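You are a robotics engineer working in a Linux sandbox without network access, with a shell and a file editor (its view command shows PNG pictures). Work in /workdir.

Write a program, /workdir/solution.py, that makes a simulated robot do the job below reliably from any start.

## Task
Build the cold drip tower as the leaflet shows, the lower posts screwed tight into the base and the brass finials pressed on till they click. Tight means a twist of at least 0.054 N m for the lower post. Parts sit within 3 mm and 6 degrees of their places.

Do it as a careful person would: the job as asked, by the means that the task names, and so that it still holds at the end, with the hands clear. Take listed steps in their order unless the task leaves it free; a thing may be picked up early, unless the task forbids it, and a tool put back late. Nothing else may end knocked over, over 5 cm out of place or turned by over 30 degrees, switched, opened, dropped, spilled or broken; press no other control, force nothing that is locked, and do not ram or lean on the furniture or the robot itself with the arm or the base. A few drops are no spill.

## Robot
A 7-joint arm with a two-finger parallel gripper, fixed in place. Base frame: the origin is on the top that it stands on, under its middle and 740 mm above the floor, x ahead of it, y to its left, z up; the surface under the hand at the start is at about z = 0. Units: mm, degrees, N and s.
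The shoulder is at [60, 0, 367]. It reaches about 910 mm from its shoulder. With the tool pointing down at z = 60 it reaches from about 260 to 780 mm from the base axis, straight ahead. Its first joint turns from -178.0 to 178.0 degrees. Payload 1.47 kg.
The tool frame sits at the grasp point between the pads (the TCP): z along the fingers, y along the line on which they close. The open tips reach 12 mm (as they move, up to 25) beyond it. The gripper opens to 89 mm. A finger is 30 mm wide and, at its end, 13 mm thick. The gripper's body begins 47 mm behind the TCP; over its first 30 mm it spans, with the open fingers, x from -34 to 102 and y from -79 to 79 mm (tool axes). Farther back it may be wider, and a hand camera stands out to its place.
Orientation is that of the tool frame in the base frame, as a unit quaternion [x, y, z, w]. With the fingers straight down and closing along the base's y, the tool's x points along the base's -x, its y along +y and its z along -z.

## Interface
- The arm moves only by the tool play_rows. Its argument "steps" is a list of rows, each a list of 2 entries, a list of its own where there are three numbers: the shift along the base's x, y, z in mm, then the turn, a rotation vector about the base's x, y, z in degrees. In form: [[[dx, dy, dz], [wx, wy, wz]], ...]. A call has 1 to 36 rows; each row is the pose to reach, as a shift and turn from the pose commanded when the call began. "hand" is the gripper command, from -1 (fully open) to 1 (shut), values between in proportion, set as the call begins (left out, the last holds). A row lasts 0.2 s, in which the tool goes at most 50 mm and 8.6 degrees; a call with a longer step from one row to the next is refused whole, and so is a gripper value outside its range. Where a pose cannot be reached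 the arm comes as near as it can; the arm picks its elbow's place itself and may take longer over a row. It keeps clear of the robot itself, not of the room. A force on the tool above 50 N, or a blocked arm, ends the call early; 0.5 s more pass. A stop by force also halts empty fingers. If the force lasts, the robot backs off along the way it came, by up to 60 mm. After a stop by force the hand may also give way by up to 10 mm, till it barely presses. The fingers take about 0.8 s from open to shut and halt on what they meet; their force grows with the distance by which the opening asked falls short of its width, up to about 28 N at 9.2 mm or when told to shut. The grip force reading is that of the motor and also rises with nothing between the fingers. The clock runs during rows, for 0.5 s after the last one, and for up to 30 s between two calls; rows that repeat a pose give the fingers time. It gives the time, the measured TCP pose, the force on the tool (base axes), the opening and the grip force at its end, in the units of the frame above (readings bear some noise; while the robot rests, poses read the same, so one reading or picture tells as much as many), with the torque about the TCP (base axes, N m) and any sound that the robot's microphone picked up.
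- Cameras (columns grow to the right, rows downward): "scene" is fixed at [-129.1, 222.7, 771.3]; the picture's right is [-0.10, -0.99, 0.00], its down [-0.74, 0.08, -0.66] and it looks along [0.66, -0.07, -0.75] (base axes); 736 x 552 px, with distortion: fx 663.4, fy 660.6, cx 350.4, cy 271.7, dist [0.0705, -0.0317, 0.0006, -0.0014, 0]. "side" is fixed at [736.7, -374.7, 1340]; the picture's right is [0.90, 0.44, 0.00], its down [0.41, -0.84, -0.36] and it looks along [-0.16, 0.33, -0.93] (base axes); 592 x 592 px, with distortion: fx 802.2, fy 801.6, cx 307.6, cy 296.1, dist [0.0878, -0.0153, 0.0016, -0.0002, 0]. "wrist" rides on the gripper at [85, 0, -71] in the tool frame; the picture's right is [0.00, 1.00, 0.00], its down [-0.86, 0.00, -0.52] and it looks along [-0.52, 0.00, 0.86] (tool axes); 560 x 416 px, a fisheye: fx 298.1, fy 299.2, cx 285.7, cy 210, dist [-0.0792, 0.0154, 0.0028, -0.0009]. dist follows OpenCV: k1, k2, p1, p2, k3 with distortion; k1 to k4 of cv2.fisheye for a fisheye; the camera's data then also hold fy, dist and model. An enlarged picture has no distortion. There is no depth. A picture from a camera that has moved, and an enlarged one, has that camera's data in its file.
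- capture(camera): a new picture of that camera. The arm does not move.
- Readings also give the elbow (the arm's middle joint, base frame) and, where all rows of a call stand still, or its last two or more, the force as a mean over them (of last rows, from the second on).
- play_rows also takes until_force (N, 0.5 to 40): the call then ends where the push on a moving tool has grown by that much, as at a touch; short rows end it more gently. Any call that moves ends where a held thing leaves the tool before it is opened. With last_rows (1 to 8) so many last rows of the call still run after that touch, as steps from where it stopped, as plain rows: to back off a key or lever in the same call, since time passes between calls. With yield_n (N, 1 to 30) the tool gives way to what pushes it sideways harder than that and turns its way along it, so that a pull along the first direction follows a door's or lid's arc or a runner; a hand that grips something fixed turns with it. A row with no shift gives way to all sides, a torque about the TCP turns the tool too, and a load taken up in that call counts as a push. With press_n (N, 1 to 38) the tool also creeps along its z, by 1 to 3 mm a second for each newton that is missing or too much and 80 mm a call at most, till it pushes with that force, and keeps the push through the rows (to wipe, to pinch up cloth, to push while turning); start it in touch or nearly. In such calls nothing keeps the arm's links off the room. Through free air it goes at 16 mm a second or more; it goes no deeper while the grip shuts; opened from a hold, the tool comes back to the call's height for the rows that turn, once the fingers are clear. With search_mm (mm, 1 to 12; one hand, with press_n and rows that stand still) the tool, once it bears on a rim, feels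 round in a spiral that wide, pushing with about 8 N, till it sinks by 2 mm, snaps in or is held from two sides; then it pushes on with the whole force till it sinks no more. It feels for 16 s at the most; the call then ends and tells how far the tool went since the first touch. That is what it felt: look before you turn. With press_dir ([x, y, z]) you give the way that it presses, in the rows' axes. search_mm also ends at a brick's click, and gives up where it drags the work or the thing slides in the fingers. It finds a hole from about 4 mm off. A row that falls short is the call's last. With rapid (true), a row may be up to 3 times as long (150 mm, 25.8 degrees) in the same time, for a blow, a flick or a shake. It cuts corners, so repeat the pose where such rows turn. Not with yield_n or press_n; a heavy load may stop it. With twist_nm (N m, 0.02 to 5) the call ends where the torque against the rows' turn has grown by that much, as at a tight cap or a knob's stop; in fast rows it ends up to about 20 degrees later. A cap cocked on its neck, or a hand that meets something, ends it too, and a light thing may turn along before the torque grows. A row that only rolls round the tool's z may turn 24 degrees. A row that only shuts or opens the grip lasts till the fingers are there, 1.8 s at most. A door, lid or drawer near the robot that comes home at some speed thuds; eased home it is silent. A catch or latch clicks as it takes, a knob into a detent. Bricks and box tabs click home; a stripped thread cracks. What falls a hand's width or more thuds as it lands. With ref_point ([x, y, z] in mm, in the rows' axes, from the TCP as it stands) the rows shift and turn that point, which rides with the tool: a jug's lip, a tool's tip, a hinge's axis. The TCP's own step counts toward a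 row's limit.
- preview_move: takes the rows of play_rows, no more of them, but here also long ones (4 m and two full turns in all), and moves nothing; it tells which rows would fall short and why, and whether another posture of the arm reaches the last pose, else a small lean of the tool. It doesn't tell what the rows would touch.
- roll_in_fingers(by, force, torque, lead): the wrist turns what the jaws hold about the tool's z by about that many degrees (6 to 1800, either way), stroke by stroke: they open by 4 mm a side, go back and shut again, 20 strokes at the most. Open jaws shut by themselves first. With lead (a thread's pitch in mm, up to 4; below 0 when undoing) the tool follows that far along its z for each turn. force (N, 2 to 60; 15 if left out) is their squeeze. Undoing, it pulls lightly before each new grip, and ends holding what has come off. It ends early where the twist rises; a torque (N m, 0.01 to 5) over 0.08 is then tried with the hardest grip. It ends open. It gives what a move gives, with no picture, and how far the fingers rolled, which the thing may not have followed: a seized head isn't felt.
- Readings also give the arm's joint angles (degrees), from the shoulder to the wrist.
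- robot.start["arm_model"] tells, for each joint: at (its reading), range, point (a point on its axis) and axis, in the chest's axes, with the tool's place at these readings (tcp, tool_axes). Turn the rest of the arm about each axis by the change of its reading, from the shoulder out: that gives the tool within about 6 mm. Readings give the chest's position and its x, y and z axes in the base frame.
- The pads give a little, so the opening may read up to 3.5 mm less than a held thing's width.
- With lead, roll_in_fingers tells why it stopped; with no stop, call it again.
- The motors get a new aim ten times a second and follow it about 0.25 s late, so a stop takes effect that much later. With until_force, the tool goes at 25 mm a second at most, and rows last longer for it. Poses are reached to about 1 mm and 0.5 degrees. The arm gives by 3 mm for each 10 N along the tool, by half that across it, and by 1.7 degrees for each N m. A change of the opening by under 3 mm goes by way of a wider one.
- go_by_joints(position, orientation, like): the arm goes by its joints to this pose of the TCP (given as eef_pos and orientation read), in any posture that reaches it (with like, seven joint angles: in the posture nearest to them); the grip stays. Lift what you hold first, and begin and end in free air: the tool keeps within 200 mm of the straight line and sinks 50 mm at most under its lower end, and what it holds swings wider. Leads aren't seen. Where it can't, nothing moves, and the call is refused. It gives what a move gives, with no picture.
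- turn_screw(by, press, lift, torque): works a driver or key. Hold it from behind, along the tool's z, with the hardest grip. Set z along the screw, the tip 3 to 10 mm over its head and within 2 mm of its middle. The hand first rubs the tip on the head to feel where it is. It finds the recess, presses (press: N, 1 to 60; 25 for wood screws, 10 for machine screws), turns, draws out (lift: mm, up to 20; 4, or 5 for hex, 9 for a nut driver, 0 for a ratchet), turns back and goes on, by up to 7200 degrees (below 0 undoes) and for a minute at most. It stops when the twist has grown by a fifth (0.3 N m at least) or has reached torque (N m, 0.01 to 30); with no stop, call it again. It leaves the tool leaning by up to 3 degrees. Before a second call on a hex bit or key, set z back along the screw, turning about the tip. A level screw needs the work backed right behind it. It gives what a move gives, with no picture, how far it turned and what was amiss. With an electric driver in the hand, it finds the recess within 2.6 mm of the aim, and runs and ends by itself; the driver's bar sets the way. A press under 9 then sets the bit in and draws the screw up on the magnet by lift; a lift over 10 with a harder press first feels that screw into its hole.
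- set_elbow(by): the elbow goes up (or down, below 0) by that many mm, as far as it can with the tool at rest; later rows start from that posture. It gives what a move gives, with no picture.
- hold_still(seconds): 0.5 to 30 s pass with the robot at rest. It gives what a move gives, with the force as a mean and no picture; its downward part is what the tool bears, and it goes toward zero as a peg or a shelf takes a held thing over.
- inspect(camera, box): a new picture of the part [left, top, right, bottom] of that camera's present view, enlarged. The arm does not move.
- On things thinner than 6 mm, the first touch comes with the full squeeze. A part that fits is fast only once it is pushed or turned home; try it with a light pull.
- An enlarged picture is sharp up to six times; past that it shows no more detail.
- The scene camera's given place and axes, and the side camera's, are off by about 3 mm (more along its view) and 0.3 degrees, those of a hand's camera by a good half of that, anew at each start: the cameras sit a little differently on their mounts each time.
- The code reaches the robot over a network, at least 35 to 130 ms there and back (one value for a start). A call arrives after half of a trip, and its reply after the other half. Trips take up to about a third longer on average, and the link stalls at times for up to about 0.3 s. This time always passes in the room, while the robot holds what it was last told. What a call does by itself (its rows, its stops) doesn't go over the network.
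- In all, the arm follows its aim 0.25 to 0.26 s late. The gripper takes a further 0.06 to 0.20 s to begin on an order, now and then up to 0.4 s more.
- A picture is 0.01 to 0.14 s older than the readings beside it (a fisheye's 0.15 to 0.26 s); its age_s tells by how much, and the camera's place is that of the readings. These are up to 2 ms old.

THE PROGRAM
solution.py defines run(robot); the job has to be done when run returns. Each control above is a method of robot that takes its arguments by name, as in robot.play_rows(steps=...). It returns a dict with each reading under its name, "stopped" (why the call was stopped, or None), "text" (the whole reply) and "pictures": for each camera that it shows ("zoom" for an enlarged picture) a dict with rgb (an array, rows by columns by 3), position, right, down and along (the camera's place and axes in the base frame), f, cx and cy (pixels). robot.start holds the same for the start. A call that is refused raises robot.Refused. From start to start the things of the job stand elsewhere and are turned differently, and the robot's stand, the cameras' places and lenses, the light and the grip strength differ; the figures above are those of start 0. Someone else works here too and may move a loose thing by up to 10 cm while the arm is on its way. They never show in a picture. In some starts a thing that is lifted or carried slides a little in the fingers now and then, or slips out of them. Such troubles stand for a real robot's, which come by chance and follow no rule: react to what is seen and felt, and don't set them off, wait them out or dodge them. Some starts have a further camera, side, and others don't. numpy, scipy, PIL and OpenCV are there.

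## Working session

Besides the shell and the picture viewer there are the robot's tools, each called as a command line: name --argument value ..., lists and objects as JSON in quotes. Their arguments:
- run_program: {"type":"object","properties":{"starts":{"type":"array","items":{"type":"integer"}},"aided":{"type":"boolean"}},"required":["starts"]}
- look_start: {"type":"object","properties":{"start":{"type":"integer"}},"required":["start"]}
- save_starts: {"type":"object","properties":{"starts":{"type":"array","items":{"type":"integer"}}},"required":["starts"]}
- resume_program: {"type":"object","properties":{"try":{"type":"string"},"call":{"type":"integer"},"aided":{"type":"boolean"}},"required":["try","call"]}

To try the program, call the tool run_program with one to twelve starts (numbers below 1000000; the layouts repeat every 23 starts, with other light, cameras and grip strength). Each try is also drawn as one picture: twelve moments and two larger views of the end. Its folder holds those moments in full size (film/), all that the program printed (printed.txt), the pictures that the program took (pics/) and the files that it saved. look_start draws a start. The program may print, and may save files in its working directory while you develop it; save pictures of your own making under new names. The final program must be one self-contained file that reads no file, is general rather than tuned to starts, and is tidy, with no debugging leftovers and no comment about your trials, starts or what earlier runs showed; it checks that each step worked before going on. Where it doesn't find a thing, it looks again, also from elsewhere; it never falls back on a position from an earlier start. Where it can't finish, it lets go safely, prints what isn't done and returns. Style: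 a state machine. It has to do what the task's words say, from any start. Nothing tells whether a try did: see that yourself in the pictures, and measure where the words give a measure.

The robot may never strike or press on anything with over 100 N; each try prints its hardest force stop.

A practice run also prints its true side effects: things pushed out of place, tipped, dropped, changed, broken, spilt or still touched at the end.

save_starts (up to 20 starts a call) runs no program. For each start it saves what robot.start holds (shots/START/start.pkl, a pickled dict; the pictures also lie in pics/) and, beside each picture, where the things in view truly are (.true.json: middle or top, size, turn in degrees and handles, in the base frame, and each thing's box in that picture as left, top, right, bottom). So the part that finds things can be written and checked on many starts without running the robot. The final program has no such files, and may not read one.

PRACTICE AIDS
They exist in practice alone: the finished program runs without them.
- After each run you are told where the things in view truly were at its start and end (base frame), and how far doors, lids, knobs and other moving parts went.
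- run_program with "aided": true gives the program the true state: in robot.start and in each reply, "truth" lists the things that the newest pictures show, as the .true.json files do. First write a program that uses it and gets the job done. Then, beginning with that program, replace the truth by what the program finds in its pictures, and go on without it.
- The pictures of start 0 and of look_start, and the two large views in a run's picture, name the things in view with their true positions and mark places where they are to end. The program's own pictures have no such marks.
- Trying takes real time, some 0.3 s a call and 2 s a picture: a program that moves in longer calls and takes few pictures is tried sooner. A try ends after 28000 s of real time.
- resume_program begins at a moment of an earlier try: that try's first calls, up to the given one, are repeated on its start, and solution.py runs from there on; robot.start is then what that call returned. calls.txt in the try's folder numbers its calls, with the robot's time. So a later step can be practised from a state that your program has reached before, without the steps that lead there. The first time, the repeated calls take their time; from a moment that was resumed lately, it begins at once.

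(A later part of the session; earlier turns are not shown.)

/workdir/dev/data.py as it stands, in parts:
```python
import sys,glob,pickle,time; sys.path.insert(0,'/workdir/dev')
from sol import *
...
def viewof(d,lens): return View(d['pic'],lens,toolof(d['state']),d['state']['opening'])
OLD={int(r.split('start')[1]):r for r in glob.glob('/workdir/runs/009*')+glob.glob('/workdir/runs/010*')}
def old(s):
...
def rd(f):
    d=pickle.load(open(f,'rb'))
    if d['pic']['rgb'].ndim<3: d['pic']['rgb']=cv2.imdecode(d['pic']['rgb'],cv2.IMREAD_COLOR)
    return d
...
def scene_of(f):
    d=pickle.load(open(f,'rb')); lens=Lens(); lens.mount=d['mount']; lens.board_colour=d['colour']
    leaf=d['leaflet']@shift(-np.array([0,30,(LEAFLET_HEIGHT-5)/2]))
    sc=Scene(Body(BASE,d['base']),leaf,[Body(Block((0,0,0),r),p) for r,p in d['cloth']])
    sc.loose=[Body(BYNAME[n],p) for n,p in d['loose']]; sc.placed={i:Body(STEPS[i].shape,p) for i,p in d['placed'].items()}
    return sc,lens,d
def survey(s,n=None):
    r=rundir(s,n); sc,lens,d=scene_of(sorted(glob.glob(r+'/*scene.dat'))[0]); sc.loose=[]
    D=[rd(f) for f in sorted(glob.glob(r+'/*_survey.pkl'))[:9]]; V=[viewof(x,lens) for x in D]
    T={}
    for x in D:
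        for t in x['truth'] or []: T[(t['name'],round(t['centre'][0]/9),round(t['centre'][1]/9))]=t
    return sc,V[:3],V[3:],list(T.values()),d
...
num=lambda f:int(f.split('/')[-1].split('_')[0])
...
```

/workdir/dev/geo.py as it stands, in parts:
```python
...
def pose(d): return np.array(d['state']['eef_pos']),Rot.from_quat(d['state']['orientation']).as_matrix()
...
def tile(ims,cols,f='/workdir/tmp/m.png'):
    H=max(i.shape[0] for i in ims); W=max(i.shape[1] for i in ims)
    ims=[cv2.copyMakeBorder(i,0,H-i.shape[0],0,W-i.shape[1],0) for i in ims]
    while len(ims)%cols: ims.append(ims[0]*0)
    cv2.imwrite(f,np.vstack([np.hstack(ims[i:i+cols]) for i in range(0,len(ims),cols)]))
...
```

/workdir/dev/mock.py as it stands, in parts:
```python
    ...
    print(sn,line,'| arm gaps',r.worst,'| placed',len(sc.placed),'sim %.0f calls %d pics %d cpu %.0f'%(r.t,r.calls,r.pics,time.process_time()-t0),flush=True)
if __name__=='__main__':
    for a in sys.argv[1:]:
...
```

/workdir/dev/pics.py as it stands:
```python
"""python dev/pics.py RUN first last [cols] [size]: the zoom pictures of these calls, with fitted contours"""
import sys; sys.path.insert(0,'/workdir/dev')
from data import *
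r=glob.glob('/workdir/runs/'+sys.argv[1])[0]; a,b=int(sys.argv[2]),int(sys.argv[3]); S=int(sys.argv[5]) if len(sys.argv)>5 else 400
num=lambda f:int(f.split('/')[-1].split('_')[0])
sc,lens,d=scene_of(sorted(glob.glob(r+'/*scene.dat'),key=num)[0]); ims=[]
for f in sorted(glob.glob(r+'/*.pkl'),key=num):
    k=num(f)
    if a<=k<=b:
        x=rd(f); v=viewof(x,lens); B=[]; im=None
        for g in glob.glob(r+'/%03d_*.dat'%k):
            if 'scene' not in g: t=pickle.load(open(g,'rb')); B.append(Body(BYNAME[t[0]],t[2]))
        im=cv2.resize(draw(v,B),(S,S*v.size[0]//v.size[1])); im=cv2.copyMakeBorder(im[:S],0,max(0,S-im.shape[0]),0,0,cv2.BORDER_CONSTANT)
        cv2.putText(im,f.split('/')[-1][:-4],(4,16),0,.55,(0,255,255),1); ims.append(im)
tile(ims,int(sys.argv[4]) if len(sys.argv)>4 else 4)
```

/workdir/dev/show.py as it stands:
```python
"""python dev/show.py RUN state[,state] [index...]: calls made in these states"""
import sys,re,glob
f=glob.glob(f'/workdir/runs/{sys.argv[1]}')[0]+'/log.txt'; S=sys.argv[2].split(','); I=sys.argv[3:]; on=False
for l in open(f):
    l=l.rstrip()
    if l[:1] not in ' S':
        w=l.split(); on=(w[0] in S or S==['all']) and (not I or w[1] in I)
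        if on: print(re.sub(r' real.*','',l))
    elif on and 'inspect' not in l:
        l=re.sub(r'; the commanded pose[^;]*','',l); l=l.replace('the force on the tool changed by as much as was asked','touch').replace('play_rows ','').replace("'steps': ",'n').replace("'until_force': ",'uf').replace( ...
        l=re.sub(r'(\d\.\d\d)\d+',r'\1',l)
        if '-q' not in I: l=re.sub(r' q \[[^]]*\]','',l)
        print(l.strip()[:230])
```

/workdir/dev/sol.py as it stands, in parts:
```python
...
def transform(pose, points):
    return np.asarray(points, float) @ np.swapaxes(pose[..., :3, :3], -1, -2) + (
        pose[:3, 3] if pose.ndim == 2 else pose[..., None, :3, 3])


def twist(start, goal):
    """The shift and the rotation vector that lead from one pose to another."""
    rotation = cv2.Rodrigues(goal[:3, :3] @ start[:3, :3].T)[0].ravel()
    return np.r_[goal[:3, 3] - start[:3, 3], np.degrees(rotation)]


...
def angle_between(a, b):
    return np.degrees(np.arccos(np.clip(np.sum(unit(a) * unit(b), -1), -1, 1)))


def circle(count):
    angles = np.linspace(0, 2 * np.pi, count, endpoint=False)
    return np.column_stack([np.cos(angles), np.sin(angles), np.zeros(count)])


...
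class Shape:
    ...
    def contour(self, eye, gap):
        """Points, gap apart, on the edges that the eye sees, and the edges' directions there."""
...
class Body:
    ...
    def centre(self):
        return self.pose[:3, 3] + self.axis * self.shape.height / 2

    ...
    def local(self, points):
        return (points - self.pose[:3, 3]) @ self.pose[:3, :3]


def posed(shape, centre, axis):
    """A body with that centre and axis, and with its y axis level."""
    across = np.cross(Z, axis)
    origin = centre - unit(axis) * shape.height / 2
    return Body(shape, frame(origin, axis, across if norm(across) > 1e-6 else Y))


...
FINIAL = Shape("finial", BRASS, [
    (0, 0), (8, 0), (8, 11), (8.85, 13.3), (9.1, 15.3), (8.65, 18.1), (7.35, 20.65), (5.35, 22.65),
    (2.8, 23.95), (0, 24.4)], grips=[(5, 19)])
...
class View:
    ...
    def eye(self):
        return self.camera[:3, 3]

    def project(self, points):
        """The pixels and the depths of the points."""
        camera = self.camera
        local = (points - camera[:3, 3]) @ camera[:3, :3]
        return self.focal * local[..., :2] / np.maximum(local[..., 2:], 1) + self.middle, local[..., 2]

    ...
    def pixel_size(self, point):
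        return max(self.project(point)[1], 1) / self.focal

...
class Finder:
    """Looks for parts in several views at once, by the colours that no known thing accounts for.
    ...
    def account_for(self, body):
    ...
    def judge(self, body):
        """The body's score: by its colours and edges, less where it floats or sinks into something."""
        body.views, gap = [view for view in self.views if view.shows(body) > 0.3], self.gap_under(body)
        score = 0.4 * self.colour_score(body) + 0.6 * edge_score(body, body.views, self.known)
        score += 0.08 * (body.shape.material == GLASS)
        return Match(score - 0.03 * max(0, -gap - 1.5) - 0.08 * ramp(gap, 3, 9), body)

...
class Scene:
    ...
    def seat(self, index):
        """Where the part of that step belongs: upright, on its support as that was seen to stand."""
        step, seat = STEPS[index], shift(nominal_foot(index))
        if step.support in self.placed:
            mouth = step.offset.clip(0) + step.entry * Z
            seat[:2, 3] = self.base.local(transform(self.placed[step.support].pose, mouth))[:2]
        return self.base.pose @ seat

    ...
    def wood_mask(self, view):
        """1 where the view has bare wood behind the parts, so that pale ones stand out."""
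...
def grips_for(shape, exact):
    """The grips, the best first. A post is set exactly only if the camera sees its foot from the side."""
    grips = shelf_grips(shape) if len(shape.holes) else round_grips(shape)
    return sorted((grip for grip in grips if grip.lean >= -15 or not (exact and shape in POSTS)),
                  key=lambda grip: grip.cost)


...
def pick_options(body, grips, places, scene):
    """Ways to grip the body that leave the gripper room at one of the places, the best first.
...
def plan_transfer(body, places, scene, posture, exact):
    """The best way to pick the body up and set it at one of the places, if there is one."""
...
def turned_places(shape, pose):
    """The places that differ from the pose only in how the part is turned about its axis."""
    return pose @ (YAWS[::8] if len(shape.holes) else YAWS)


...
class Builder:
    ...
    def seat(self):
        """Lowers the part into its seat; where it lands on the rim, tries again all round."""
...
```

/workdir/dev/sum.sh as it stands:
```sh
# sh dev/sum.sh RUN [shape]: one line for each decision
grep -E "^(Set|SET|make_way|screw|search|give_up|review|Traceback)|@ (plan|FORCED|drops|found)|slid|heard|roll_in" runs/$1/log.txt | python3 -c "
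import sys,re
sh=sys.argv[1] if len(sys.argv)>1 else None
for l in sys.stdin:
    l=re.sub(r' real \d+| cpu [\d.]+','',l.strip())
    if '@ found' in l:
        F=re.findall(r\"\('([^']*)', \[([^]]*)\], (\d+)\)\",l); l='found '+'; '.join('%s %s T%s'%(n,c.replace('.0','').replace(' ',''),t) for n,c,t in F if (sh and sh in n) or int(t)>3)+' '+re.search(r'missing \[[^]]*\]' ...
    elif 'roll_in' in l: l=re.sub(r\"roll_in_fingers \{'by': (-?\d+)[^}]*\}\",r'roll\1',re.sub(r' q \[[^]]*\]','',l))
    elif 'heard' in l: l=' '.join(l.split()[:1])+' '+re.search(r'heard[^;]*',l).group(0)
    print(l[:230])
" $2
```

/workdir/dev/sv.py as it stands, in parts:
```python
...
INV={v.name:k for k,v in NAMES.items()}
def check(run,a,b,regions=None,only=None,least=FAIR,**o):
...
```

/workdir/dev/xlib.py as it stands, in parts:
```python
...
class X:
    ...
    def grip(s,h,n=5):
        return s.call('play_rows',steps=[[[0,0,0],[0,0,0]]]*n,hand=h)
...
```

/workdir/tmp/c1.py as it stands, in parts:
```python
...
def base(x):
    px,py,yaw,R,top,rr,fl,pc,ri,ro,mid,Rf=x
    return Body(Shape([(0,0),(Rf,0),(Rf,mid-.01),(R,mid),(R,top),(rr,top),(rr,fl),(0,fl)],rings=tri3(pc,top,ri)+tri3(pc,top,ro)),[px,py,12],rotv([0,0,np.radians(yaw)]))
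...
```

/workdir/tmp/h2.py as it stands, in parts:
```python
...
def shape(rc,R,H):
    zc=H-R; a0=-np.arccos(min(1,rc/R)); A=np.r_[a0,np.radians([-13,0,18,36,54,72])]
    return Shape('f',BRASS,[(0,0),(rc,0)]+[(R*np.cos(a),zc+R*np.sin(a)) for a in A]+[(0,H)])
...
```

```bash
cd /workdir; export OMP_NUM_THREADS=1; cat > tmp/a.py <<'E'
import sys; sys.path.insert(0,'/workdir/dev')
from data import *
def crops(run,a,b,c,rad=40,S=260,bodies=()):
    r='/workdir/runs/'+run; sc,lens,d=scene_of(sorted(glob.glob(r+'/*scene.dat'),key=num)[0]); ims=[]
    for f in sorted(glob.glob(r+'/*.pkl'),key=num):
        if a<=num(f)<=b:
            x=rd(f); v=viewof(x,lens); u,z=v.project(np.array(c,float))
            if z<30 or not (0<u[0]<v.size[1] and 0<u[1]<v.size[0]): continue
            h=rad/v.pixel_size(np.array(c,float)); k=S/(2*h)
            M=np.array([[k,0,S/2-k*u[0]],[0,k,S/2-k*u[1]]]); im=cv2.warpAffine(x['pic']['rgb'][...,::-1].copy(),M,(S,S),flags=cv2.INTER_CUBIC)
            for bd in bodies:
                P,_=bd.shape.contour(bd.local(v.eye),1.5)
                for q in v.project(transform(bd.pose,P))[0]@M[:,:2].T+M[:,2]: cv2.circle(im,(int(q[0]),int(q[1])),0,(0,0,255),-1)
            cv2.putText(im,'%d %.2f'%(num(f),v.pixel_size(np.array(c,float))),(4,16),0,.55,(0,255,255),1); ims.append(im)
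    return ims
if __name__=='__main__':
    ims=crops('036_start59',1,30,(231,25,12))+crops('036_start59',480,700,(231,25,12))[:12]
    tile(ims,6)
    r='/workdir/runs/036_start59'
    for f in sorted(glob.glob(r+'/*survey.pkl')):
        for t in rd(f)['truth'] or []:
            if 'finial' in t['name'] and t['centre'][0]<240: print(t); break
E
python tmp/a.py | head -3
```

```text
{'name': 'brass finial', 'centre': [231.0, 25.0, 12.0], 'size': [18.0, 18.0, 24.0], 'yaw': 168.0, 'tilt': 0, 'foot_top_z': [0.0, 24.0]}
{'name': 'brass finial', 'centre': [231.0, 25.0, 12.0], 'size': [18.0, 18.0, 24.0], 'yaw': 168.0, 'tilt': 0, 'foot_top_z': [0.0, 24.0]}
{'name': 'brass finial', 'centre': [231.0, 25.0, 12.0], 'size': [18.0, 18.0, 24.0], 'yaw': 168.0, 'tilt': 0, 'foot_top_z': [0.0, 24.0]}
```

View /workdir/tmp/m.png

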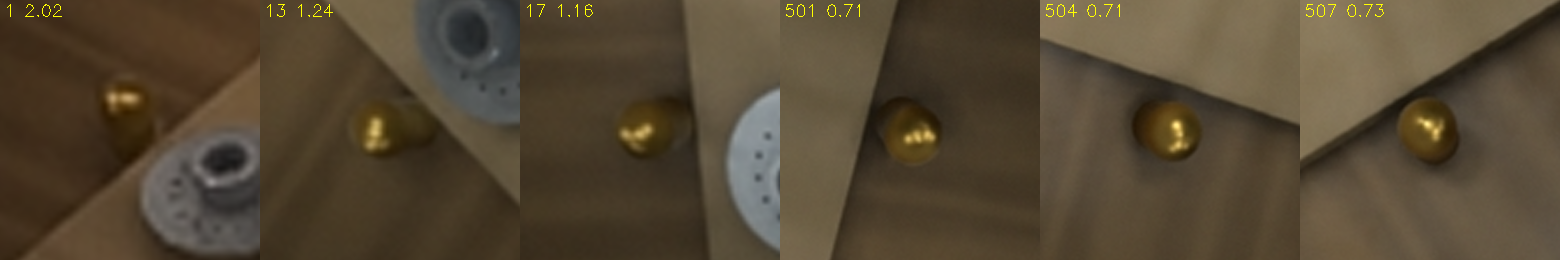

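```bash
cd /workdir; export OMP_NUM_THREADS=1; cat > tmp/b.py <<'E'
import sys; sys.path.insert(0,'/workdir/dev')
from sv import *
import sol
for run,a,b in (('036_start59',501,507),('036_start59',4,30)):
    sc,V,T,fd,found=check(run,a,b,only=['finial'])
    fd=Finder(V,sc,sc.inlays+list(sc.placed.values())+[x for x in sc.loose if x.shape is not FINIAL])
    for f in (fd.standing,fd.lying,fd.leaning):
        print(f.__name__,[(round(m.score,2),m.body.centre.round(1),round(angle_between(m.body.axis,Z))) for m in f(FINIAL,np.array([231,25,12.])) if m.body])
E
python tmp/b.py; sh dev/sum.sh 036_start54 finial | grep found | head -1;  grep -E "^search" runs/036_start54/log.txt; ls runs/036_start54/*search* | xargs -n1 basename | tr '\n' ' '; ls runs/036_start54/*scene* | xargs -n1 basename | tr '\n' ' '
```

```text
036_start59 501 507 3 views; missing [] ['finial [231.  25.  12.] T0 err 0.5 dT 0'] cpu 2
standing [(np.float64(0.83), array([231.2,  25.5,  12.1]), 0), (np.float64(0.8), array([231.2,  25.4,  12.2]), 1), (np.float64(0.63), array([231.3,  25.5,   8.1]), 180), (np.float64(0.62), array([231.3,  25.5,   8.1]), 179)]
lying [(np.float64(0.5), array([232.7,  28.3,  15.5]), 91), (np.float64(0.5), array([230. ,  22.3,  16.2]), 94)]
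leaning [(np.float64(0.81), array([231.2,  25.4,  12.2]), 1), (np.float64(0.62), array([231.3,  25.5,   8. ]), 179), (np.float64(0.56), array([231.7,  24.9,   9.5]), 147), (np.float64(0.53), array([232.8,  26.9,  18.3]), 139)]
036_start59 4 30 9 views; missing [] ['finial [ 495. -472.   24.] T0 err 464.4 dT 0', 'finial [389. -20.  10.] T0 err 1.9 dT 0', 'finial [232.  23.  12.] T120 err 2.3 dT 120'] cpu 7
standing [(np.float64(0.53), array([231.4,  26.1,   7. ]), 0), (np.float64(0.48), array([231.2,  26.2,   6.9]), 4), (np.float64(0.53), array([235.8,  23.4,  12.6]), 180), (np.float64(0.52), array([235.6,  23.9,  11.7]), 178)]
lying [(np.float64(0.5), array([234.7,  21.2,  17.6]), 91), (np.float64(0.48), array([236.6,  16.7,  21.5]), 70)]
leaning [(np.float64(0.49), array([231.3,  25.4,   7.7]), 5), (np.float64(0.46), array([235.6,  25.7,   9.2]), 171), (np.float64(0.3), array([233. ,  17.2,  12.9]), 27), (np.float64(0.55), array([231. ,  23.6,   9.5]), 125)]
found grounds glass 362,49,25 T79; finial 494,-121,10 T0; finial 574,-234,22 T0 missing ['finial']
search 11 narrow shelf real 2842
search 14 finial real 3779
search 14 finial real 3928
search 14 finial real 4037
search 14 finial real 4066
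search 14 finial real 4097
414_search.pkl 419_search.pkl 423_search.pkl 427_search.pkl 432_search.pkl 435_search.pkl 438_search.pkl 441_search.pkl 444_search.pkl 539_search.pkl 543_search.pkl 546_search.pkl 571_search.pkl 574_search.pkl 577_search.pkl 601_search.pkl 604_search.pkl 607_search.pkl 610_search.pkl 613_search.pkl 616_search.pkl 029_scene.dat 050_scene.dat 072_scene.dat 094_scene.dat 123_scene.dat 150_scene.dat 199_scene.dat 223_scene.dat 245_scene.dat 266_scene.dat 293_scene.dat 314_scene.dat 444_scene.dat 466_scene.dat 488_scene.dat 511_scene.dat 546_scene.dat 577_scene.dat 607_scene.dat 616_scene.dat 
```

```bash
cd /workdir; export OMP_NUM_THREADS=1; cat > tmp/c.py <<'E'
import sys; sys.path.insert(0,'/workdir/dev')
from data import *
r='/workdir/runs/036_start54'
sc,lens,d=scene_of(sorted(glob.glob(r+'/*scene.dat'),key=num)[-1])
f=[b for b in sc.loose if b.shape is FINIAL][0]; print(f.centre,sc.base.local(f.centre),twist(np.eye(4),sc.base.pose))
places=turned_places(FINIAL,sc.seat(14))
print(len(grips_for(FINIAL,True)),sorted({(g.lean) for g in grips_for(FINIAL,True)}))
for c in ((501,-624,12.2),(500,-624,12.2),(500,-623,11),(501,-625,13)):
    b=posed(FINIAL,np.array(c),Z); sc.loose=[x for x in sc.loose if x.shape is not FINIAL]+[b]
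    t=time.process_time(); p=plan_transfer(b,places,sc,d['posture'],True)
    print(c,p and (p.cost,p.grip.lean,p.hold[:3,3],p.hover.posture.round(),(b.pose@inv(p.hold))[:3,:3].round(2).tolist()),time.process_time()-t, len(list(pick_options(b,grips_for(FINIAL,True),places,sc))))
E
python tmp/c.py
```

```text
[ 500.26 -624.26   12.72] [ 256.18 -108.08    2.08] [ 395.83 -366.57   11.02    0.08    0.03  -45.06]
648 [-165, -150, -135, -120, -105, -90, -75, -60, -45, -30, -15, 0, 15, 30, 45, 60, 75, 90, 105, 120, 135, 150, 165, 180]
(501, -624, 12.2) None 3.9711284890000003 0
(500, -624, 12.2) None 3.887371068 0
(500, -623, 11) None 3.443897927000002 0
(501, -625, 13) (np.float64(6.783448092417125), 30, array([-17.25,   0.  ,  36.25]), array([-77.,  55.,  22.,  80.,  12.,  28., -62.]), [[0.84, -0.26, 0.48], [-0.22, -0.97, -0.13], [0.5, -0.0, -0.87]]) 5.496591990999999 12
```

```bash
cd /workdir; export OMP_NUM_THREADS=1; cat > tmp/d.py <<'E'
import sys; sys.path.insert(0,'/workdir/dev')
from sv import *
import io,contextlib
for run in sys.argv[1:]:
    F=sorted(glob.glob('/workdir/runs/'+run+'/*_survey.pkl'),key=num)[:9]
    with contextlib.redirect_stdout(io.StringIO()): sc,V,T,fd,found=check(run,num(F[0]),num(F[-1]))
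    out=[]
    for x in found:
        f=Finder.__new__(Finder); f.__dict__=dict(fd.__dict__); f.known=[k for k in fd.known if k is not x]
        f.valid=[cv2.merge([v.free]*3+[v.free*sc.wood_mask(v)]) for v in V]; K=f.known; f.known=[]
        for k in K:
            if norm(k.centre-x.centre)<150: f.account_for(k)
        s=f.judge(x).score
        t=min([t for t in T if t['name']==INV[x.shape.name]],key=lambda t:norm(t['centre']-x.centre),default=None)
        e=norm(t['centre']-x.centre) if t else 99; dt=abs(angle_between(x.axis,Z)-t['tilt']) if t else 99
        if s<0.70 or e>2 or dt>4: out.append('%s s%.2f T%.0f e%.1f dT%.0f v%d'%(x.shape.name[:5],s,angle_between(x.axis,Z),e,dt,len(x.views)))
    print(run[-2:],len(found),'; '.join(out),flush=True)
E
(python tmp/d.py 036_start44 036_start45 036_start46 036_start47 036_start51 036_start53 > tmp/d1.txt &  python tmp/d.py 036_start54 036_start55 036_start57 036_start58 036_start59 036_start60 > tmp/d2.txt; wait); cat tmp/d1.txt tmp/d2.txt
python -c "
import sys; sys.path.insert(0,'tmp')
from a import *
tile(crops('036_start54',1,30,(501,-624,12))+crops('036_start54',400,700,(501,-624,12))[-9:],6)"
```

```text
44 18 wide  s0.62 T0 e2.0 dT0 v3; water s0.70 T0 e3.3 dT0 v4; upper s0.73 T0 e2.0 dT0 v3; lower s0.76 T0 e50.6 dT0 v4; lid s0.75 T0 e3.4 dT0 v3; sprea s0.81 T0 e2.5 dT0 v4; finia s0.83 T0 e74.4 dT0 v4
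45 18 wide  s0.62 T0 e2.0 dT0 v3; groun s0.69 T19 e1.1 dT0 v5; lower s0.79 T0 e49.9 dT0 v4; lid s0.72 T0 e2.1 dT0 v4; finia s0.84 T0 e306.6 dT0 v3; finia s0.59 T0 e3.0 dT0 v4
46 18 wide  s0.61 T0 e1.4 dT0 v3; water s0.70 T0 e1.7 dT0 v4; lower s0.76 T0 e50.0 dT0 v4; finia s0.64 T0 e316.8 dT0 v4
47 18 wide  s0.60 T0 e1.7 dT0 v3; lower s0.77 T0 e50.7 dT0 v3; finia s0.80 T0 e66.7 dT0 v4
51 18 wide  s0.64 T0 e1.6 dT0 v2; lower s0.82 T0 e50.7 dT0 v4; finia s0.83 T0 e232.7 dT0 v5
53 18 wide  s0.65 T0 e1.2 dT0 v3; lower s0.77 T0 e50.7 dT0 v4; finia s0.84 T0 e70.8 dT0 v5
54 17 wide  s0.62 T1 e1.9 dT1 v3; groun s0.69 T79 e2.3 dT1 v2; lower s0.80 T0 e49.7 dT0 v3; lid s0.68 T0 e2.9 dT0 v4; sprea s0.83 T0 e2.0 dT0 v3; finia s0.76 T0 e140.6 dT0 v4
55 18 wide  s0.65 T0 e1.3 dT0 v3; lower s0.80 T0 e50.3 dT0 v4; finia s0.64 T0 e149.2 dT0 v3
57 18 narro s0.70 T0 e0.7 dT0 v4; wide  s0.60 T0 e1.3 dT0 v3; lower s0.74 T0 e50.0 dT0 v3; finia s0.76 T85 e82.5 dT85 v5
58 18 wide  s0.62 T0 e1.3 dT0 v3; groun s0.68 T80 e2.0 dT0 v3; lower s0.78 T0 e50.0 dT0 v4; finia s0.82 T0 e98.7 dT0 v3
59 18 wide  s0.62 T0 e1.5 dT0 v2; lower s0.77 T0 e50.2 dT0 v4; lid s0.69 T0 e1.4 dT0 v4; finia s0.70 T0 e464.4 dT0 v5; finia s0.57 T120 e2.3 dT120 v2
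60 18 wide  s0.62 T0 e2.1 dT0 v3; groun s0.76 T0 e2.6 dT0 v2; lower s0.79 T0 e50.7 dT0 v4; lid s0.69 T0 e3.1 dT0 v4; sprea s0.83 T0 e2.5 dT0 v4; filte s0.78 T25 e2.0 dT1 v4; valve s0.80 T0 e2.2 dT0 v4; finia s0.83 T0 e301.9 dT0 v4; finia s0.68 T17 e1.5 dT17 v2
```

View /workdir/tmp/m.png

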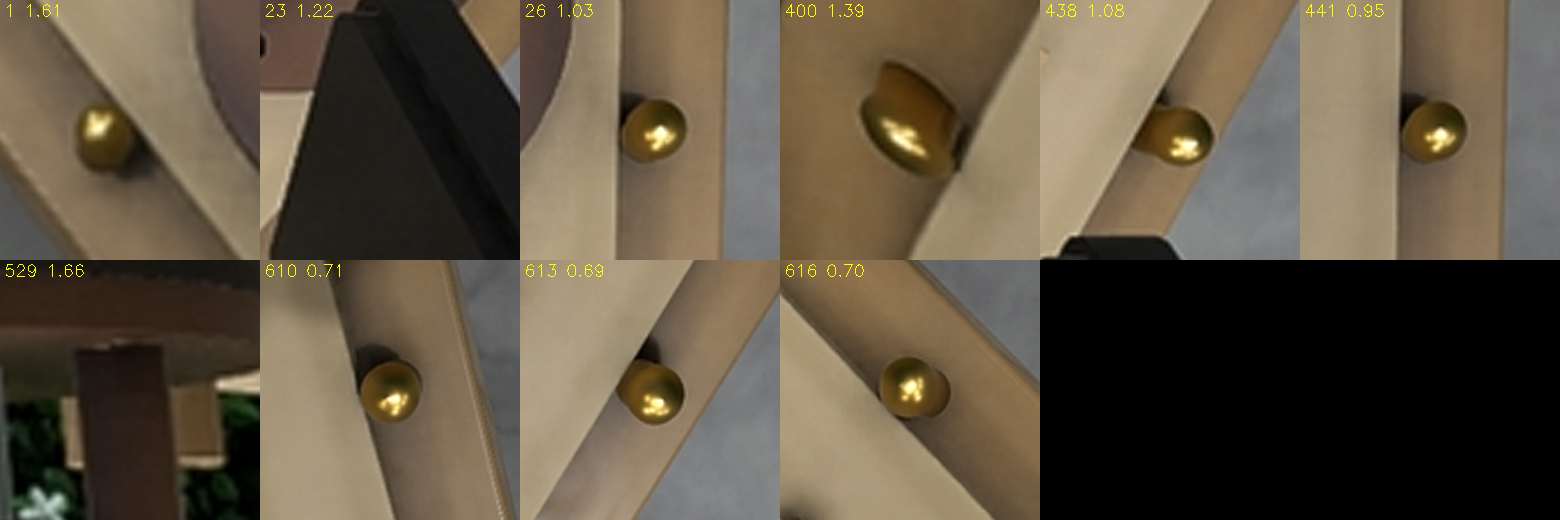

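```bash
cd /workdir; for s in 44 45 47 53 57 59 60; do echo "== $s"; grep -n -B4 "^SETBACK" runs/036_start$s/log.txt | grep -v inspect | sed -E 's/ q \[[^]]*\]//; s/; the commanded pose[^;]*//' | cut -c1-200 | head -24; done
```

```text
== 44
446-   @ still_there finial True 0.68 [-0.1  0.   0.2 -0.  -0.  -0. ] [745.6 179.6  22.8]
447-   332 966 play_rows {'steps': 6} [733.6, 182.9, 74.2] o 30.9 F [-0.8, 0.8, -0.6] 
449-   @ still_there finial False 0.07 [0. 0. 0. 0. 0. 0.] [745.6 179.6  22.8]
450:SETBACK approach the finial is not where it was seen
== 45
221-   @ still_there filter True 0.84 [ 0.  -0.1 -0.1 -0.   0.  -0. ] [236.6  -3.1  33.4]
222-   171 606 play_rows {'steps': 6} [251.2, 4.0, 98.2] o 25.0 F [0.5, 0.3, 0.2] 
224-   @ still_there filter False 0.08 [0. 0. 0. 0. 0. 0.] [236.6  -3.1  33.4]
225:SETBACK approach the filter is not where it was seen
== 47
239-   @ still_there filter True 0.42 [ 0.1  0.  -0.1 -0.2 -0.2  0.2] [456.5 -92.6  27.7]
240-   189 625 play_rows {'steps': 6} [486.9, -82.8, 87.0] o 25.4 F [0.0, 0.5, 0.1] 
242-   @ still_there filter False 0.36 [ 0.4  0.4 -0.4  0.3 -0.6  0.1] [456.7 -92.3  27.5]
243:SETBACK approach the filter is not where it was seen
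== 53
406-   309 835 play_rows {'steps': 4, 'hand': 1} [556.5, -565.8, 52.7] o 59.3 F [0.4, 0.3, -0.4] 
407-lift 11 narrow shelf real 2005
408-   310 838 play_rows {'steps': 8} [557.0, -564.9, 91.7] o 57.7 F [-0.4, -0.2, -1.0] 
409-   311 839 play_rows {'steps': 4} [556.5, -565.0, 131.9] o 50.4 F [0.7, -1.1, -0.4] 
410:SETBACK lift the part slid in the fingers
411-recover 11 narrow shelf real 2010
413-   @ find_held narrow shelf 0.64 [-5.9 -0.5 -5.  -0.   0.1  0.1] 1.5s
414-   314 844 play_rows {'steps': 36, 'until_force': 3} [556.8, -565.4, 131.4] o 0.0 F [0.7, -0.4, 0.5] stopped in row 1: the held thing left the tool
415:SETBACK recover the part left the fingers
--
566-   @ still_there valve True 0.83 [-0.5 -0.5  0.7 -0.   0.   0. ] [ 651.7 -392.    34.8]
567-   424 1133 play_rows {'steps': 6} [640.3, -388.1, 99.7] o 47.2 F [0.6, -0.2, 0.2] 
569-   @ still_there valve False 0.02 [0. 0. 0. 0. 0. 0.] [ 651.7 -392.    34.8]
570:SETBACK approach the valve is not where it was seen
== 57
39-   40 86 play_rows {'steps': 8} [250.9, -228.8, 87.3] o 55.1 F [0.1, 0.0, -1.2] 
40-   41 88 play_rows {'steps': 5} [250.8, -228.6, 145.6] o 55.1 F [0.3, 0.2, -0.2] 
41-carry 0 carafe real 553
42-   42 93 play_rows {'steps': 12} [397.1, -365.5, 145.1] o 0.0 F [0.1, 0.2, 0.5] stopped in row 12: the held thing left the tool
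43:SETBACK carry the part left the fingers
--
163-   132 461 play_rows {'steps': 4, 'hand': 1} [422.4, -149.2, 108.8] o 15.0 F [0.1, 0.4, 0.0] 
164-lift 3 lower post real 1216
165-   133 463 play_rows {'steps': 8} [423.4, -150.4, 148.6] o 15.0 F [0.0, -0.3, -0.8] 
166-   134 465 play_rows {'steps': 5} [423.2, -149.5, 201.0] o 0.3 F [-0.2, 0.7, 0.4] stopped in row 5: the held thing left the tool
167:SETBACK lift the part left the fingers
--
642-   476 1334 play_rows {'steps': 4, 'hand': 1} [739.4, -465.7, 51.8] o 16.1 F [-0.1, 0.2, 0.6] 
643-lift 17 lid real 3413
644-   477 1336 play_rows {'steps': 8} [739.2, -465.4, 91.3] o 16.1 F [-1.0, -0.4, -0.1] 
645-   478 1338 play_rows {'steps': 5} [740.3, -465.1, 146.6] o 0.0 F [0.3, 0.4, -0.8] stopped in row 5: the held thing left the tool
646:SETBACK lift the part left the fingers
== 59
30-   @ still_there carafe True 0.57 [ 0.  -0.1 -0.1 -0.   0.1 -0. ] [ 267.7 -283.6   45.7]
31-   34 78 play_rows {'steps': 6} [267.7, -285.0, 83.0] o 71.5 F [-0.8, -0.3, 3.0] 
33-   @ still_there carafe False 0.09 [0. 0. 0. 0. 0. 0.] [ 267.7 -283.6   45.7]
34:SETBACK approach the carafe is not where it was seen
--
184-   146 509 play_rows {'steps': 7, 'until_force': 5} [172.6, -211.0, 48.4] o 70.4 F [-0.2, -0.6, 0.5] 
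185-   147 511 play_rows {'steps': 4, 'hand': 1} [172.7, -211.3, 48.6] o 52.0 F [-0.1, -0.3, -0.4] 
186-lift 4 wide shelf real 1206
187-   148 513 play_rows {'steps': 8} [173.4, -231.3, 82.7] o 47.0 F [-0.4, -0.4, -0.5] 
188:SETBACK lift the part slid in the fingers
--
191-   @ find_held wide shelf 0.61 [-0.2  1.5 36.4  0.3 -0.7  0.1] 2.0s
192-lift 4 wide shelf real 1216
193-   151 518 play_rows {'steps': 4} [173.4, -231.3, 82.6] o 0.0 F [0.5, -0.5, 0.1] stopped in row 1: the held thing left the tool
194:SETBACK lift the part left the fingers
--
654-   @ found [('finial', [231.0, 23.0, 14.0], 128), ('water glass', [334.0, -68.0, 40.0], 90), ('lid', [243.0, -302.0, 26.0], 0), ('valve', [407.0, -230.0, 26.0], 74)] missing [] mount [ 0.31  0.46 
655-choose 14 finial real 3508
656-make_way 14 finial real 3523
657:SETBACK make_way the finial cannot be gripped
--
670-approach 14 finial real 3683
671-   508 1385 play_rows {'steps': 2, 'hand': 0.298087739032621} [178.1, 116.4, 216.8] o 31.1 F [0.2, -0.2, -1.1] 
672-   509 1390 go_by_joints {} [340.9, 86.2, 232.1] o 31.1 F [0.6, 0.2, 0.5] 
== 60
395-   298 841 play_rows {'steps': 4, 'hand': 1} [633.5, -565.3, 51.3] o 59.6 F [0.3, -1.3, 2.3] 
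396-lift 11 narrow shelf real 2046
397-   299 843 play_rows {'steps': 8} [633.5, -565.0, 91.0] o 58.0 F [-0.1, 0.9, -0.6] 
398-   300 846 play_rows {'steps': 4} [633.2, -564.9, 131.3] o 0.1 F [-0.4, -0.8, 0.6] stopped in row 4: the held thing left the tool
399:SETBACK lift the part left the fingers
--
518-   @ still_there finial True 0.72 [-0.2  0.4  0.2  1.3  0.4  0.1] [347.5  12.    7.9]
519-grasp 14 finial real 3292
520-   388 1091 play_rows {'steps': 6, 'until_force': 5} [351.7, 10.8, 38.7] o 31.2 F [-0.6, 0.7, 1.5] stopped in row 6: the force on the tool changed by as much as was asked
521:SETBACK grasp the fingers met something on their way to the finial
```

```bash
cd /workdir; python dev/show.py 036_start54 approach,grasp,lift,carry,seat 11 | cut -c1-170 | head -60; python dev/show.py 036_start54 grasp,seat,press 12 13 | cut -c1-170
```

```text
approach 11 narrow shelf
315 886 go_by_joints {} [567.2,-516.8,130.5] o 23.5 F [0.9,-0.3,0.1]
316 888 {n2,hand: -0.62} [567.3,-516.5,130.6] o 71.7 F [0.0,0.2,0.1]
@ still_there narrow shelf True 0.82 [-0.  -0.2 -0.2  0.1  0.2  0. ] [ 593.5 -579.1   28.7]
319 892 {n6} [555.6,-565.8,81.0] o 71.7 F [-0.7,-0.6,-0.2]
@ still_there narrow shelf True 0.79 [ 0.  -0.1 -0.1  0.   0.2  0. ] [ 593.5 -579.1   28.5]
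grasp 11 narrow shelf
322 896 {n7,uf5} [554.7,-565.5,50.0] o 71.7 F [-0.2,0.0,0.6]
323 898 {n4,hand: 1} [554.7,-565.6,51.2] o 59.7 F [1.1,0.0,0.8]
lift 11 narrow shelf
324 900 {n8} [555.2,-564.8,90.7] o 58.0 F [0.3,-0.4,-0.9]
325 901 {n4} [555.7,-565.0,131.4] o 58.0 F [-0.6,0.6,-0.4]
carry 11 narrow shelf
326 920 {n35} [421.3,-502.1,329.1] o 58.0 F [-0.6,-0.4,-0.5]
327 927 {n31} [428.5,-450.4,295.5] o 58.0 F [0.5,-0.7,-1.1]
328 928 {n4} [403.6,-407.0,275.8] o 58.0 F [-0.2,0.1,-1.0]
@ find_held narrow shelf 0.58 [-1.2  0.1  0.7 -0.1  3.8  0.5] 3.5s
seat 11 narrow shelf
331 935 {n4} [400.0,-407.9,257.6] o 58.0 F [-0.5,0.8,-0.6]
332 936 {n12,uf4} [400.5,-408.2,253.6] o 58.0 F [-0.5,0.1,-1.0] row 4: touch
@ find_held narrow shelf 0.61 [-0.2 -0.6  0.2 -0.2  0.1  0.2] 4.5s
335 944 {n2} [400.5,-407.1,256.5] o 58.0 F [0.5,-0.4,-0.6]
336 946 {n12,uf4} [400.7,-407.5,240.7] o 58.0 F [0.3,0.0,-0.8] row 9: touch
337 948 {n4} [398.7,-407.7,257.5] o 58.0 F [-0.5,-0.2,-0.4]
338 949 {n12,uf4} [399.3,-407.8,254.3] o 58.0 F [0.4,-0.3,0.7] row 4: touch
339 950 {n2} [401.3,-406.1,256.0] o 58.0 F [0.5,0.1,-0.3]
340 953 {n12,uf4} [401.5,-406.8,240.4] o 58.0 F [0.5,-0.7,1.2] row 10: touch
341 954 {n4} [398.1,-407.3,257.3] o 58.0 F [0.7,-0.2,-0.5]
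342 955 {n12,uf4} [398.9,-407.6,254.1] o 58.0 F [0.7,0.5,0.8] row 4: touch
343 956 {n2} [400.7,-407.0,256.6] o 58.0 F [-1.1,-0.2,-1.0]
344 959 {n12,uf4} [401.1,-407.4,240.4] o 58.0 F [0.3,0.0,-1.3] row 10: touch
345 960 {n4} [399.0,-406.1,257.8] o 58.0 F [0.5,0.1,-0.6]
346 962 {n12,uf4} [400.0,-407.0,254.1] o 58.0 F [-0.9,0.7,1.3] row 4: touch
347 963 {n2} [399.2,-408.1,256.2] o 58.0 F [-0.5,0.1,-0.7]
348 964 {n12,uf4} [399.5,-408.4,254.3] o 58.0 F [0.4,-0.1,0.4] row 4: touch
349 965 {n2} [401.3,-406.6,257.1] o 58.0 F [0.5,-0.4,-0.9]
350 968 {n12,uf4} [401.4,-406.7,240.2] o 58.0 F [-1.0,-0.5,-0.1] row 10: touch
@ find_held narrow shelf 0.56 [ 0.4  0.3  0.2 -0.3  0.2  0.4] 4.8s
353 976 {n4} [398.3,-406.4,259.1] o 58.0 F [0.8,0.5,-0.3]
354 977 {n12,uf4} [398.3,-406.9,253.9] o 58.0 F [0.3,0.0,1.4] row 5: touch
355 978 {n2} [400.6,-408.2,257.5] o 58.0 F [-0.3,-0.9,-0.4]
356 981 {n12,uf4} [401.1,-408.1,241.0] o 58.0 F [0.0,-0.3,-0.3] row 10: touch
357 982 {n4} [400.0,-405.9,258.0] o 58.0 F [0.2,-0.7,-1.0]
358 985 {n12,uf4} [401.3,-406.0,241.1] o 58.0 F [-0.5,0.3,0.2] row 10: touch
359 986 {n4} [398.0,-408.1,258.0] o 58.0 F [-0.8,-0.4,-0.3]
360 988 {n12,uf4} [398.1,-408.7,254.0] o 58.0 F [-0.3,0.1,0.7] row 5: touch
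361 989 {n2} [401.6,-406.8,257.6] o 58.0 F [-0.2,0.6,-1.2]
362 992 {n12,uf4} [401.9,-407.4,241.2] o 58.0 F [0.3,0.0,1.5] row 10: touch
363 993 {n4} [398.8,-406.0,258.0] o 58.0 F [-1.2,-1.0,-0.7]
364 994 {n12,uf4} [399.1,-406.2,254.1] o 58.0 F [0.7,0.7,0.5] row 4: touch
365 996 {n2} [399.0,-408.5,257.4] o 58.0 F [0.2,0.8,-0.6]
366 997 {n12,uf4} [400.0,-409.0,254.0] o 58.0 F [0.0,0.7,0.7] row 4: touch
367 998 {n2} [402.0,-405.1,258.6] o 58.0 F [0.7,-0.9,-0.6]
368 1000 {n12,uf4} [401.4,-405.8,254.1] o 58.0 F [0.8,1.2,1.8] row 5: touch
@ find_held narrow shelf 0.62 [-0.3 -0.3 -0.1 -0.3  0.4  0.3] 4.8s
371 1007 {n2} [397.9,-407.6,258.1] o 58.0 F [0.4,0.0,-2.1]
372 1008 {n11,uf4} [398.7,-407.4,254.0] o 58.0 F [-0.8,0.6,0.6] row 4: touch
373 1009 {n2} [401.1,-407.7,257.9] o 58.0 F [0.2,-0.3,0.5]
374 1012 {n11,uf4} [399.7,-408.0,241.9] o 58.0 F [-0.8,-0.2,-1.2] row 9: touch
375 1013 {n4} [399.0,-405.1,258.2] o 58.0 F [0.3,0.6,-0.7]
grasp 12 finial
474 1237 {n7,uf5} [573.6,-234.0,39.9] o 30.7 F [0.3,0.3,0.6]
475 1239 {n4,hand: 1} [572.9,-234.0,40.0] o 17.8 F [-0.6,0.2,-0.2]
seat 12 finial
482 1252 {n4} [436.2,-324.8,260.9] o 17.8 F [0.2,-1.1,-0.5]
483 1254 {n8,uf4} [436.0,-324.2,244.8] o 17.8 F [0.0,-0.4,0.2] heard: snap ; row 8: touch
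press 12 finial
grasp 13 finial
497 1304 {n7,uf5} [490.3,-124.4,31.7] o 31.4 F [-0.4,0.3,0.6]
498 1306 {n4,hand: 1} [490.3,-124.4,31.5] o 17.7 F [0.7,-0.5,0.2]
seat 13 finial
505 1322 {n4} [336.1,-350.5,263.6] o 17.7 F [0.2,-0.7,0.7]
506 1325 {n8,uf4} [335.9,-349.5,248.4] o 17.7 F [-0.1,-0.7,0.0] heard: snap ; row 8: touch
press 13 finial
```

```bash
cd /workdir; python dev/pics.py 036_start54 329 371 4 480; for r in runs/036*; do echo $r $(python dev/show.py ${r#runs/} seat 11 | grep -c uf4) $(python dev/show.py ${r#runs/} seat 11 | grep uf4 | tail -1 | cut -c1-60) $(grep "plan narrow" $r/log.txt | tail -1 | sed 's/.*lean/lean/;s/cost.*//') $(python dev/show.py ${r#runs/} carry 11 | grep find_held | tail -1 | cut -c25-); done;  for r in runs/036*; do echo $r $(for i in $(seq 0 17); do python dev/show.py ${r#runs/} seat $i | grep -c uf4; done); done
```

```text
runs/036_start44 1 299 854 {n12,uf4} [502.5,37.6,235.7] o 58.7 F [0.0,-0.3,0.4] lean -45 hold [ 16. -41. 21.] 0.67 [ 2.8 0.1 2.1 -0.9 0.7 2.3] 2.1s
runs/036_start45 9 334 946 {n12,uf4} [404.0,-408.4,238.6] o 58.0 F [0.9,0.8,0.4 lean -45 hold [16. 41. 21.] 0.57 [-0.1 0. -0.7 -0.1 3.5 0.4] 4.7s
runs/036_start46 1 302 856 {n12,uf4} [500.9,38.0,235.8] o 58.7 F [-0.6,0.7,0.9] lean -45 hold [ 16. -41. 21.] 0.82 [ 0.7 -0.4 1.8 -0.6 -0.2 1.7] 2.8s
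runs/036_start47 1 341 925 {n12,uf4} [382.5,-326.3,236.1] o 58.8 F [0.6,0.3,0.2 lean -45 hold [ 16. -41. 21.] 0.93 [ 0.5 -2. -0.5 -0.5 0.1 0.5] 0.1s
runs/036_start51 1 315 864 {n11,uf4} [545.5,63.1,236.6] o 58.0 F [-1.1,-0.7,1.3 lean -45 hold [16. 41. 21.] 0.76 [ 2.1 0.6 2. 1. 0.2 -2.5] 3.2s
runs/036_start53 1 344 904 {n12,uf4} [403.6,-407.9,238.4] o 58.0 F [-0.7,-0.5,0 lean 45 hold [-16. -41. 21.] 0.88 [-3.8 0.4 2.8 -0.3 -0.8 -1.4] 0.1s
runs/036_start54 31 461 1190 {n12,uf4} [390.9,-324.6,236.0] o 58.2 F [-0.2,1.2,1 lean -45 hold [16. 41. 21.] 0.76 [ 3.2 -0. 2.8 1.4 -0.3 -3.3] 4.5s
runs/036_start55 1 310 852 {n12,uf4} [403.7,-407.6,239.8] o 58.0 F [-0.9,0.7,0. lean -45 hold [16. 41. 21.] 0.54 [ 0.8 0.7 0.3 -0. 0.5 -0. ] 3.0s
runs/036_start57 1 346 987 {n12,uf4} [380.1,-328.6,237.3] o 58.4 F [-0.7,0.6,1. lean 45 hold [-16. 41. 21.] 0.88 [-2.9 -0. 3.9 0.2 -1. 1.6] 0.2s
runs/036_start58 1 296 893 {n12,uf4} [500.4,36.9,236.1] o 59.0 F [0.3,-0.2,-0.2 lean 45 hold [-16. 41. 21.] 0.88 [-3.5 0.3 3.4 0.3 -2.4 2.7] 3.6s
runs/036_start59 1 351 890 {n11,uf4} [403.5,-407.7,234.9] o 59.3 F [-0.7,-0.5,0 lean 45 hold [-16. -41. 21.] 0.98 [ 0.7 -0.1 0.8 0.1 -0. -0.4] 0.0s
runs/036_start60 1 328 903 {n12,uf4} [365.0,-340.0,236.5] o 58.1 F [0.1,0.8,0.4 lean 45 hold [-16. 41. 21.] 0.91 [-4.5 0. 3.8 1.8 0.1 2.6] 1.3s
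runs/036_start44 1 1 1 1 1 1 1 1 2 1 1 1 1 1 1 1 1 1
runs/036_start45 1 1 1 2 1 1 1 1 1 1 1 9 1 1 1 1 1 1
runs/036_start46 1 1 1 1 1 2 1 1 1 1 1 1 1 1 1 1 1 1
runs/036_start47 1 2 1 3 4 1 1 1 2 1 2 1 1 1 1 1 1 1
runs/036_start51 1 1 1 2 2 2 1 1 1 1 1 1 1 1 1 1 1 1
runs/036_start53 2 1 2 2 2 1 1 1 1 2 2 1 1 1 1 1 1 1
runs/036_start54 1 1 1 2 3 12 1 1 1 2 1 31 1 1 0 0 0 0
runs/036_start55 1 1 1 2 1 1 1 1 2 2 1 1 1 1 1 1 1 1
runs/036_start57 1 1 1 1 1 2 1 1 1 1 1 1 1 1 1 1 1 1
runs/036_start58 1 1 1 1 1 2 1 1 1 1 1 1 1 1 1 1 1 1
runs/036_start59 1 1 1 1 8 1 1 1 1 1 1 1 1 1 0 0 0 0
runs/036_start60 2 1 1 1 1 1 1 1 3 2 1 1 1 1 1 1 1 1
```

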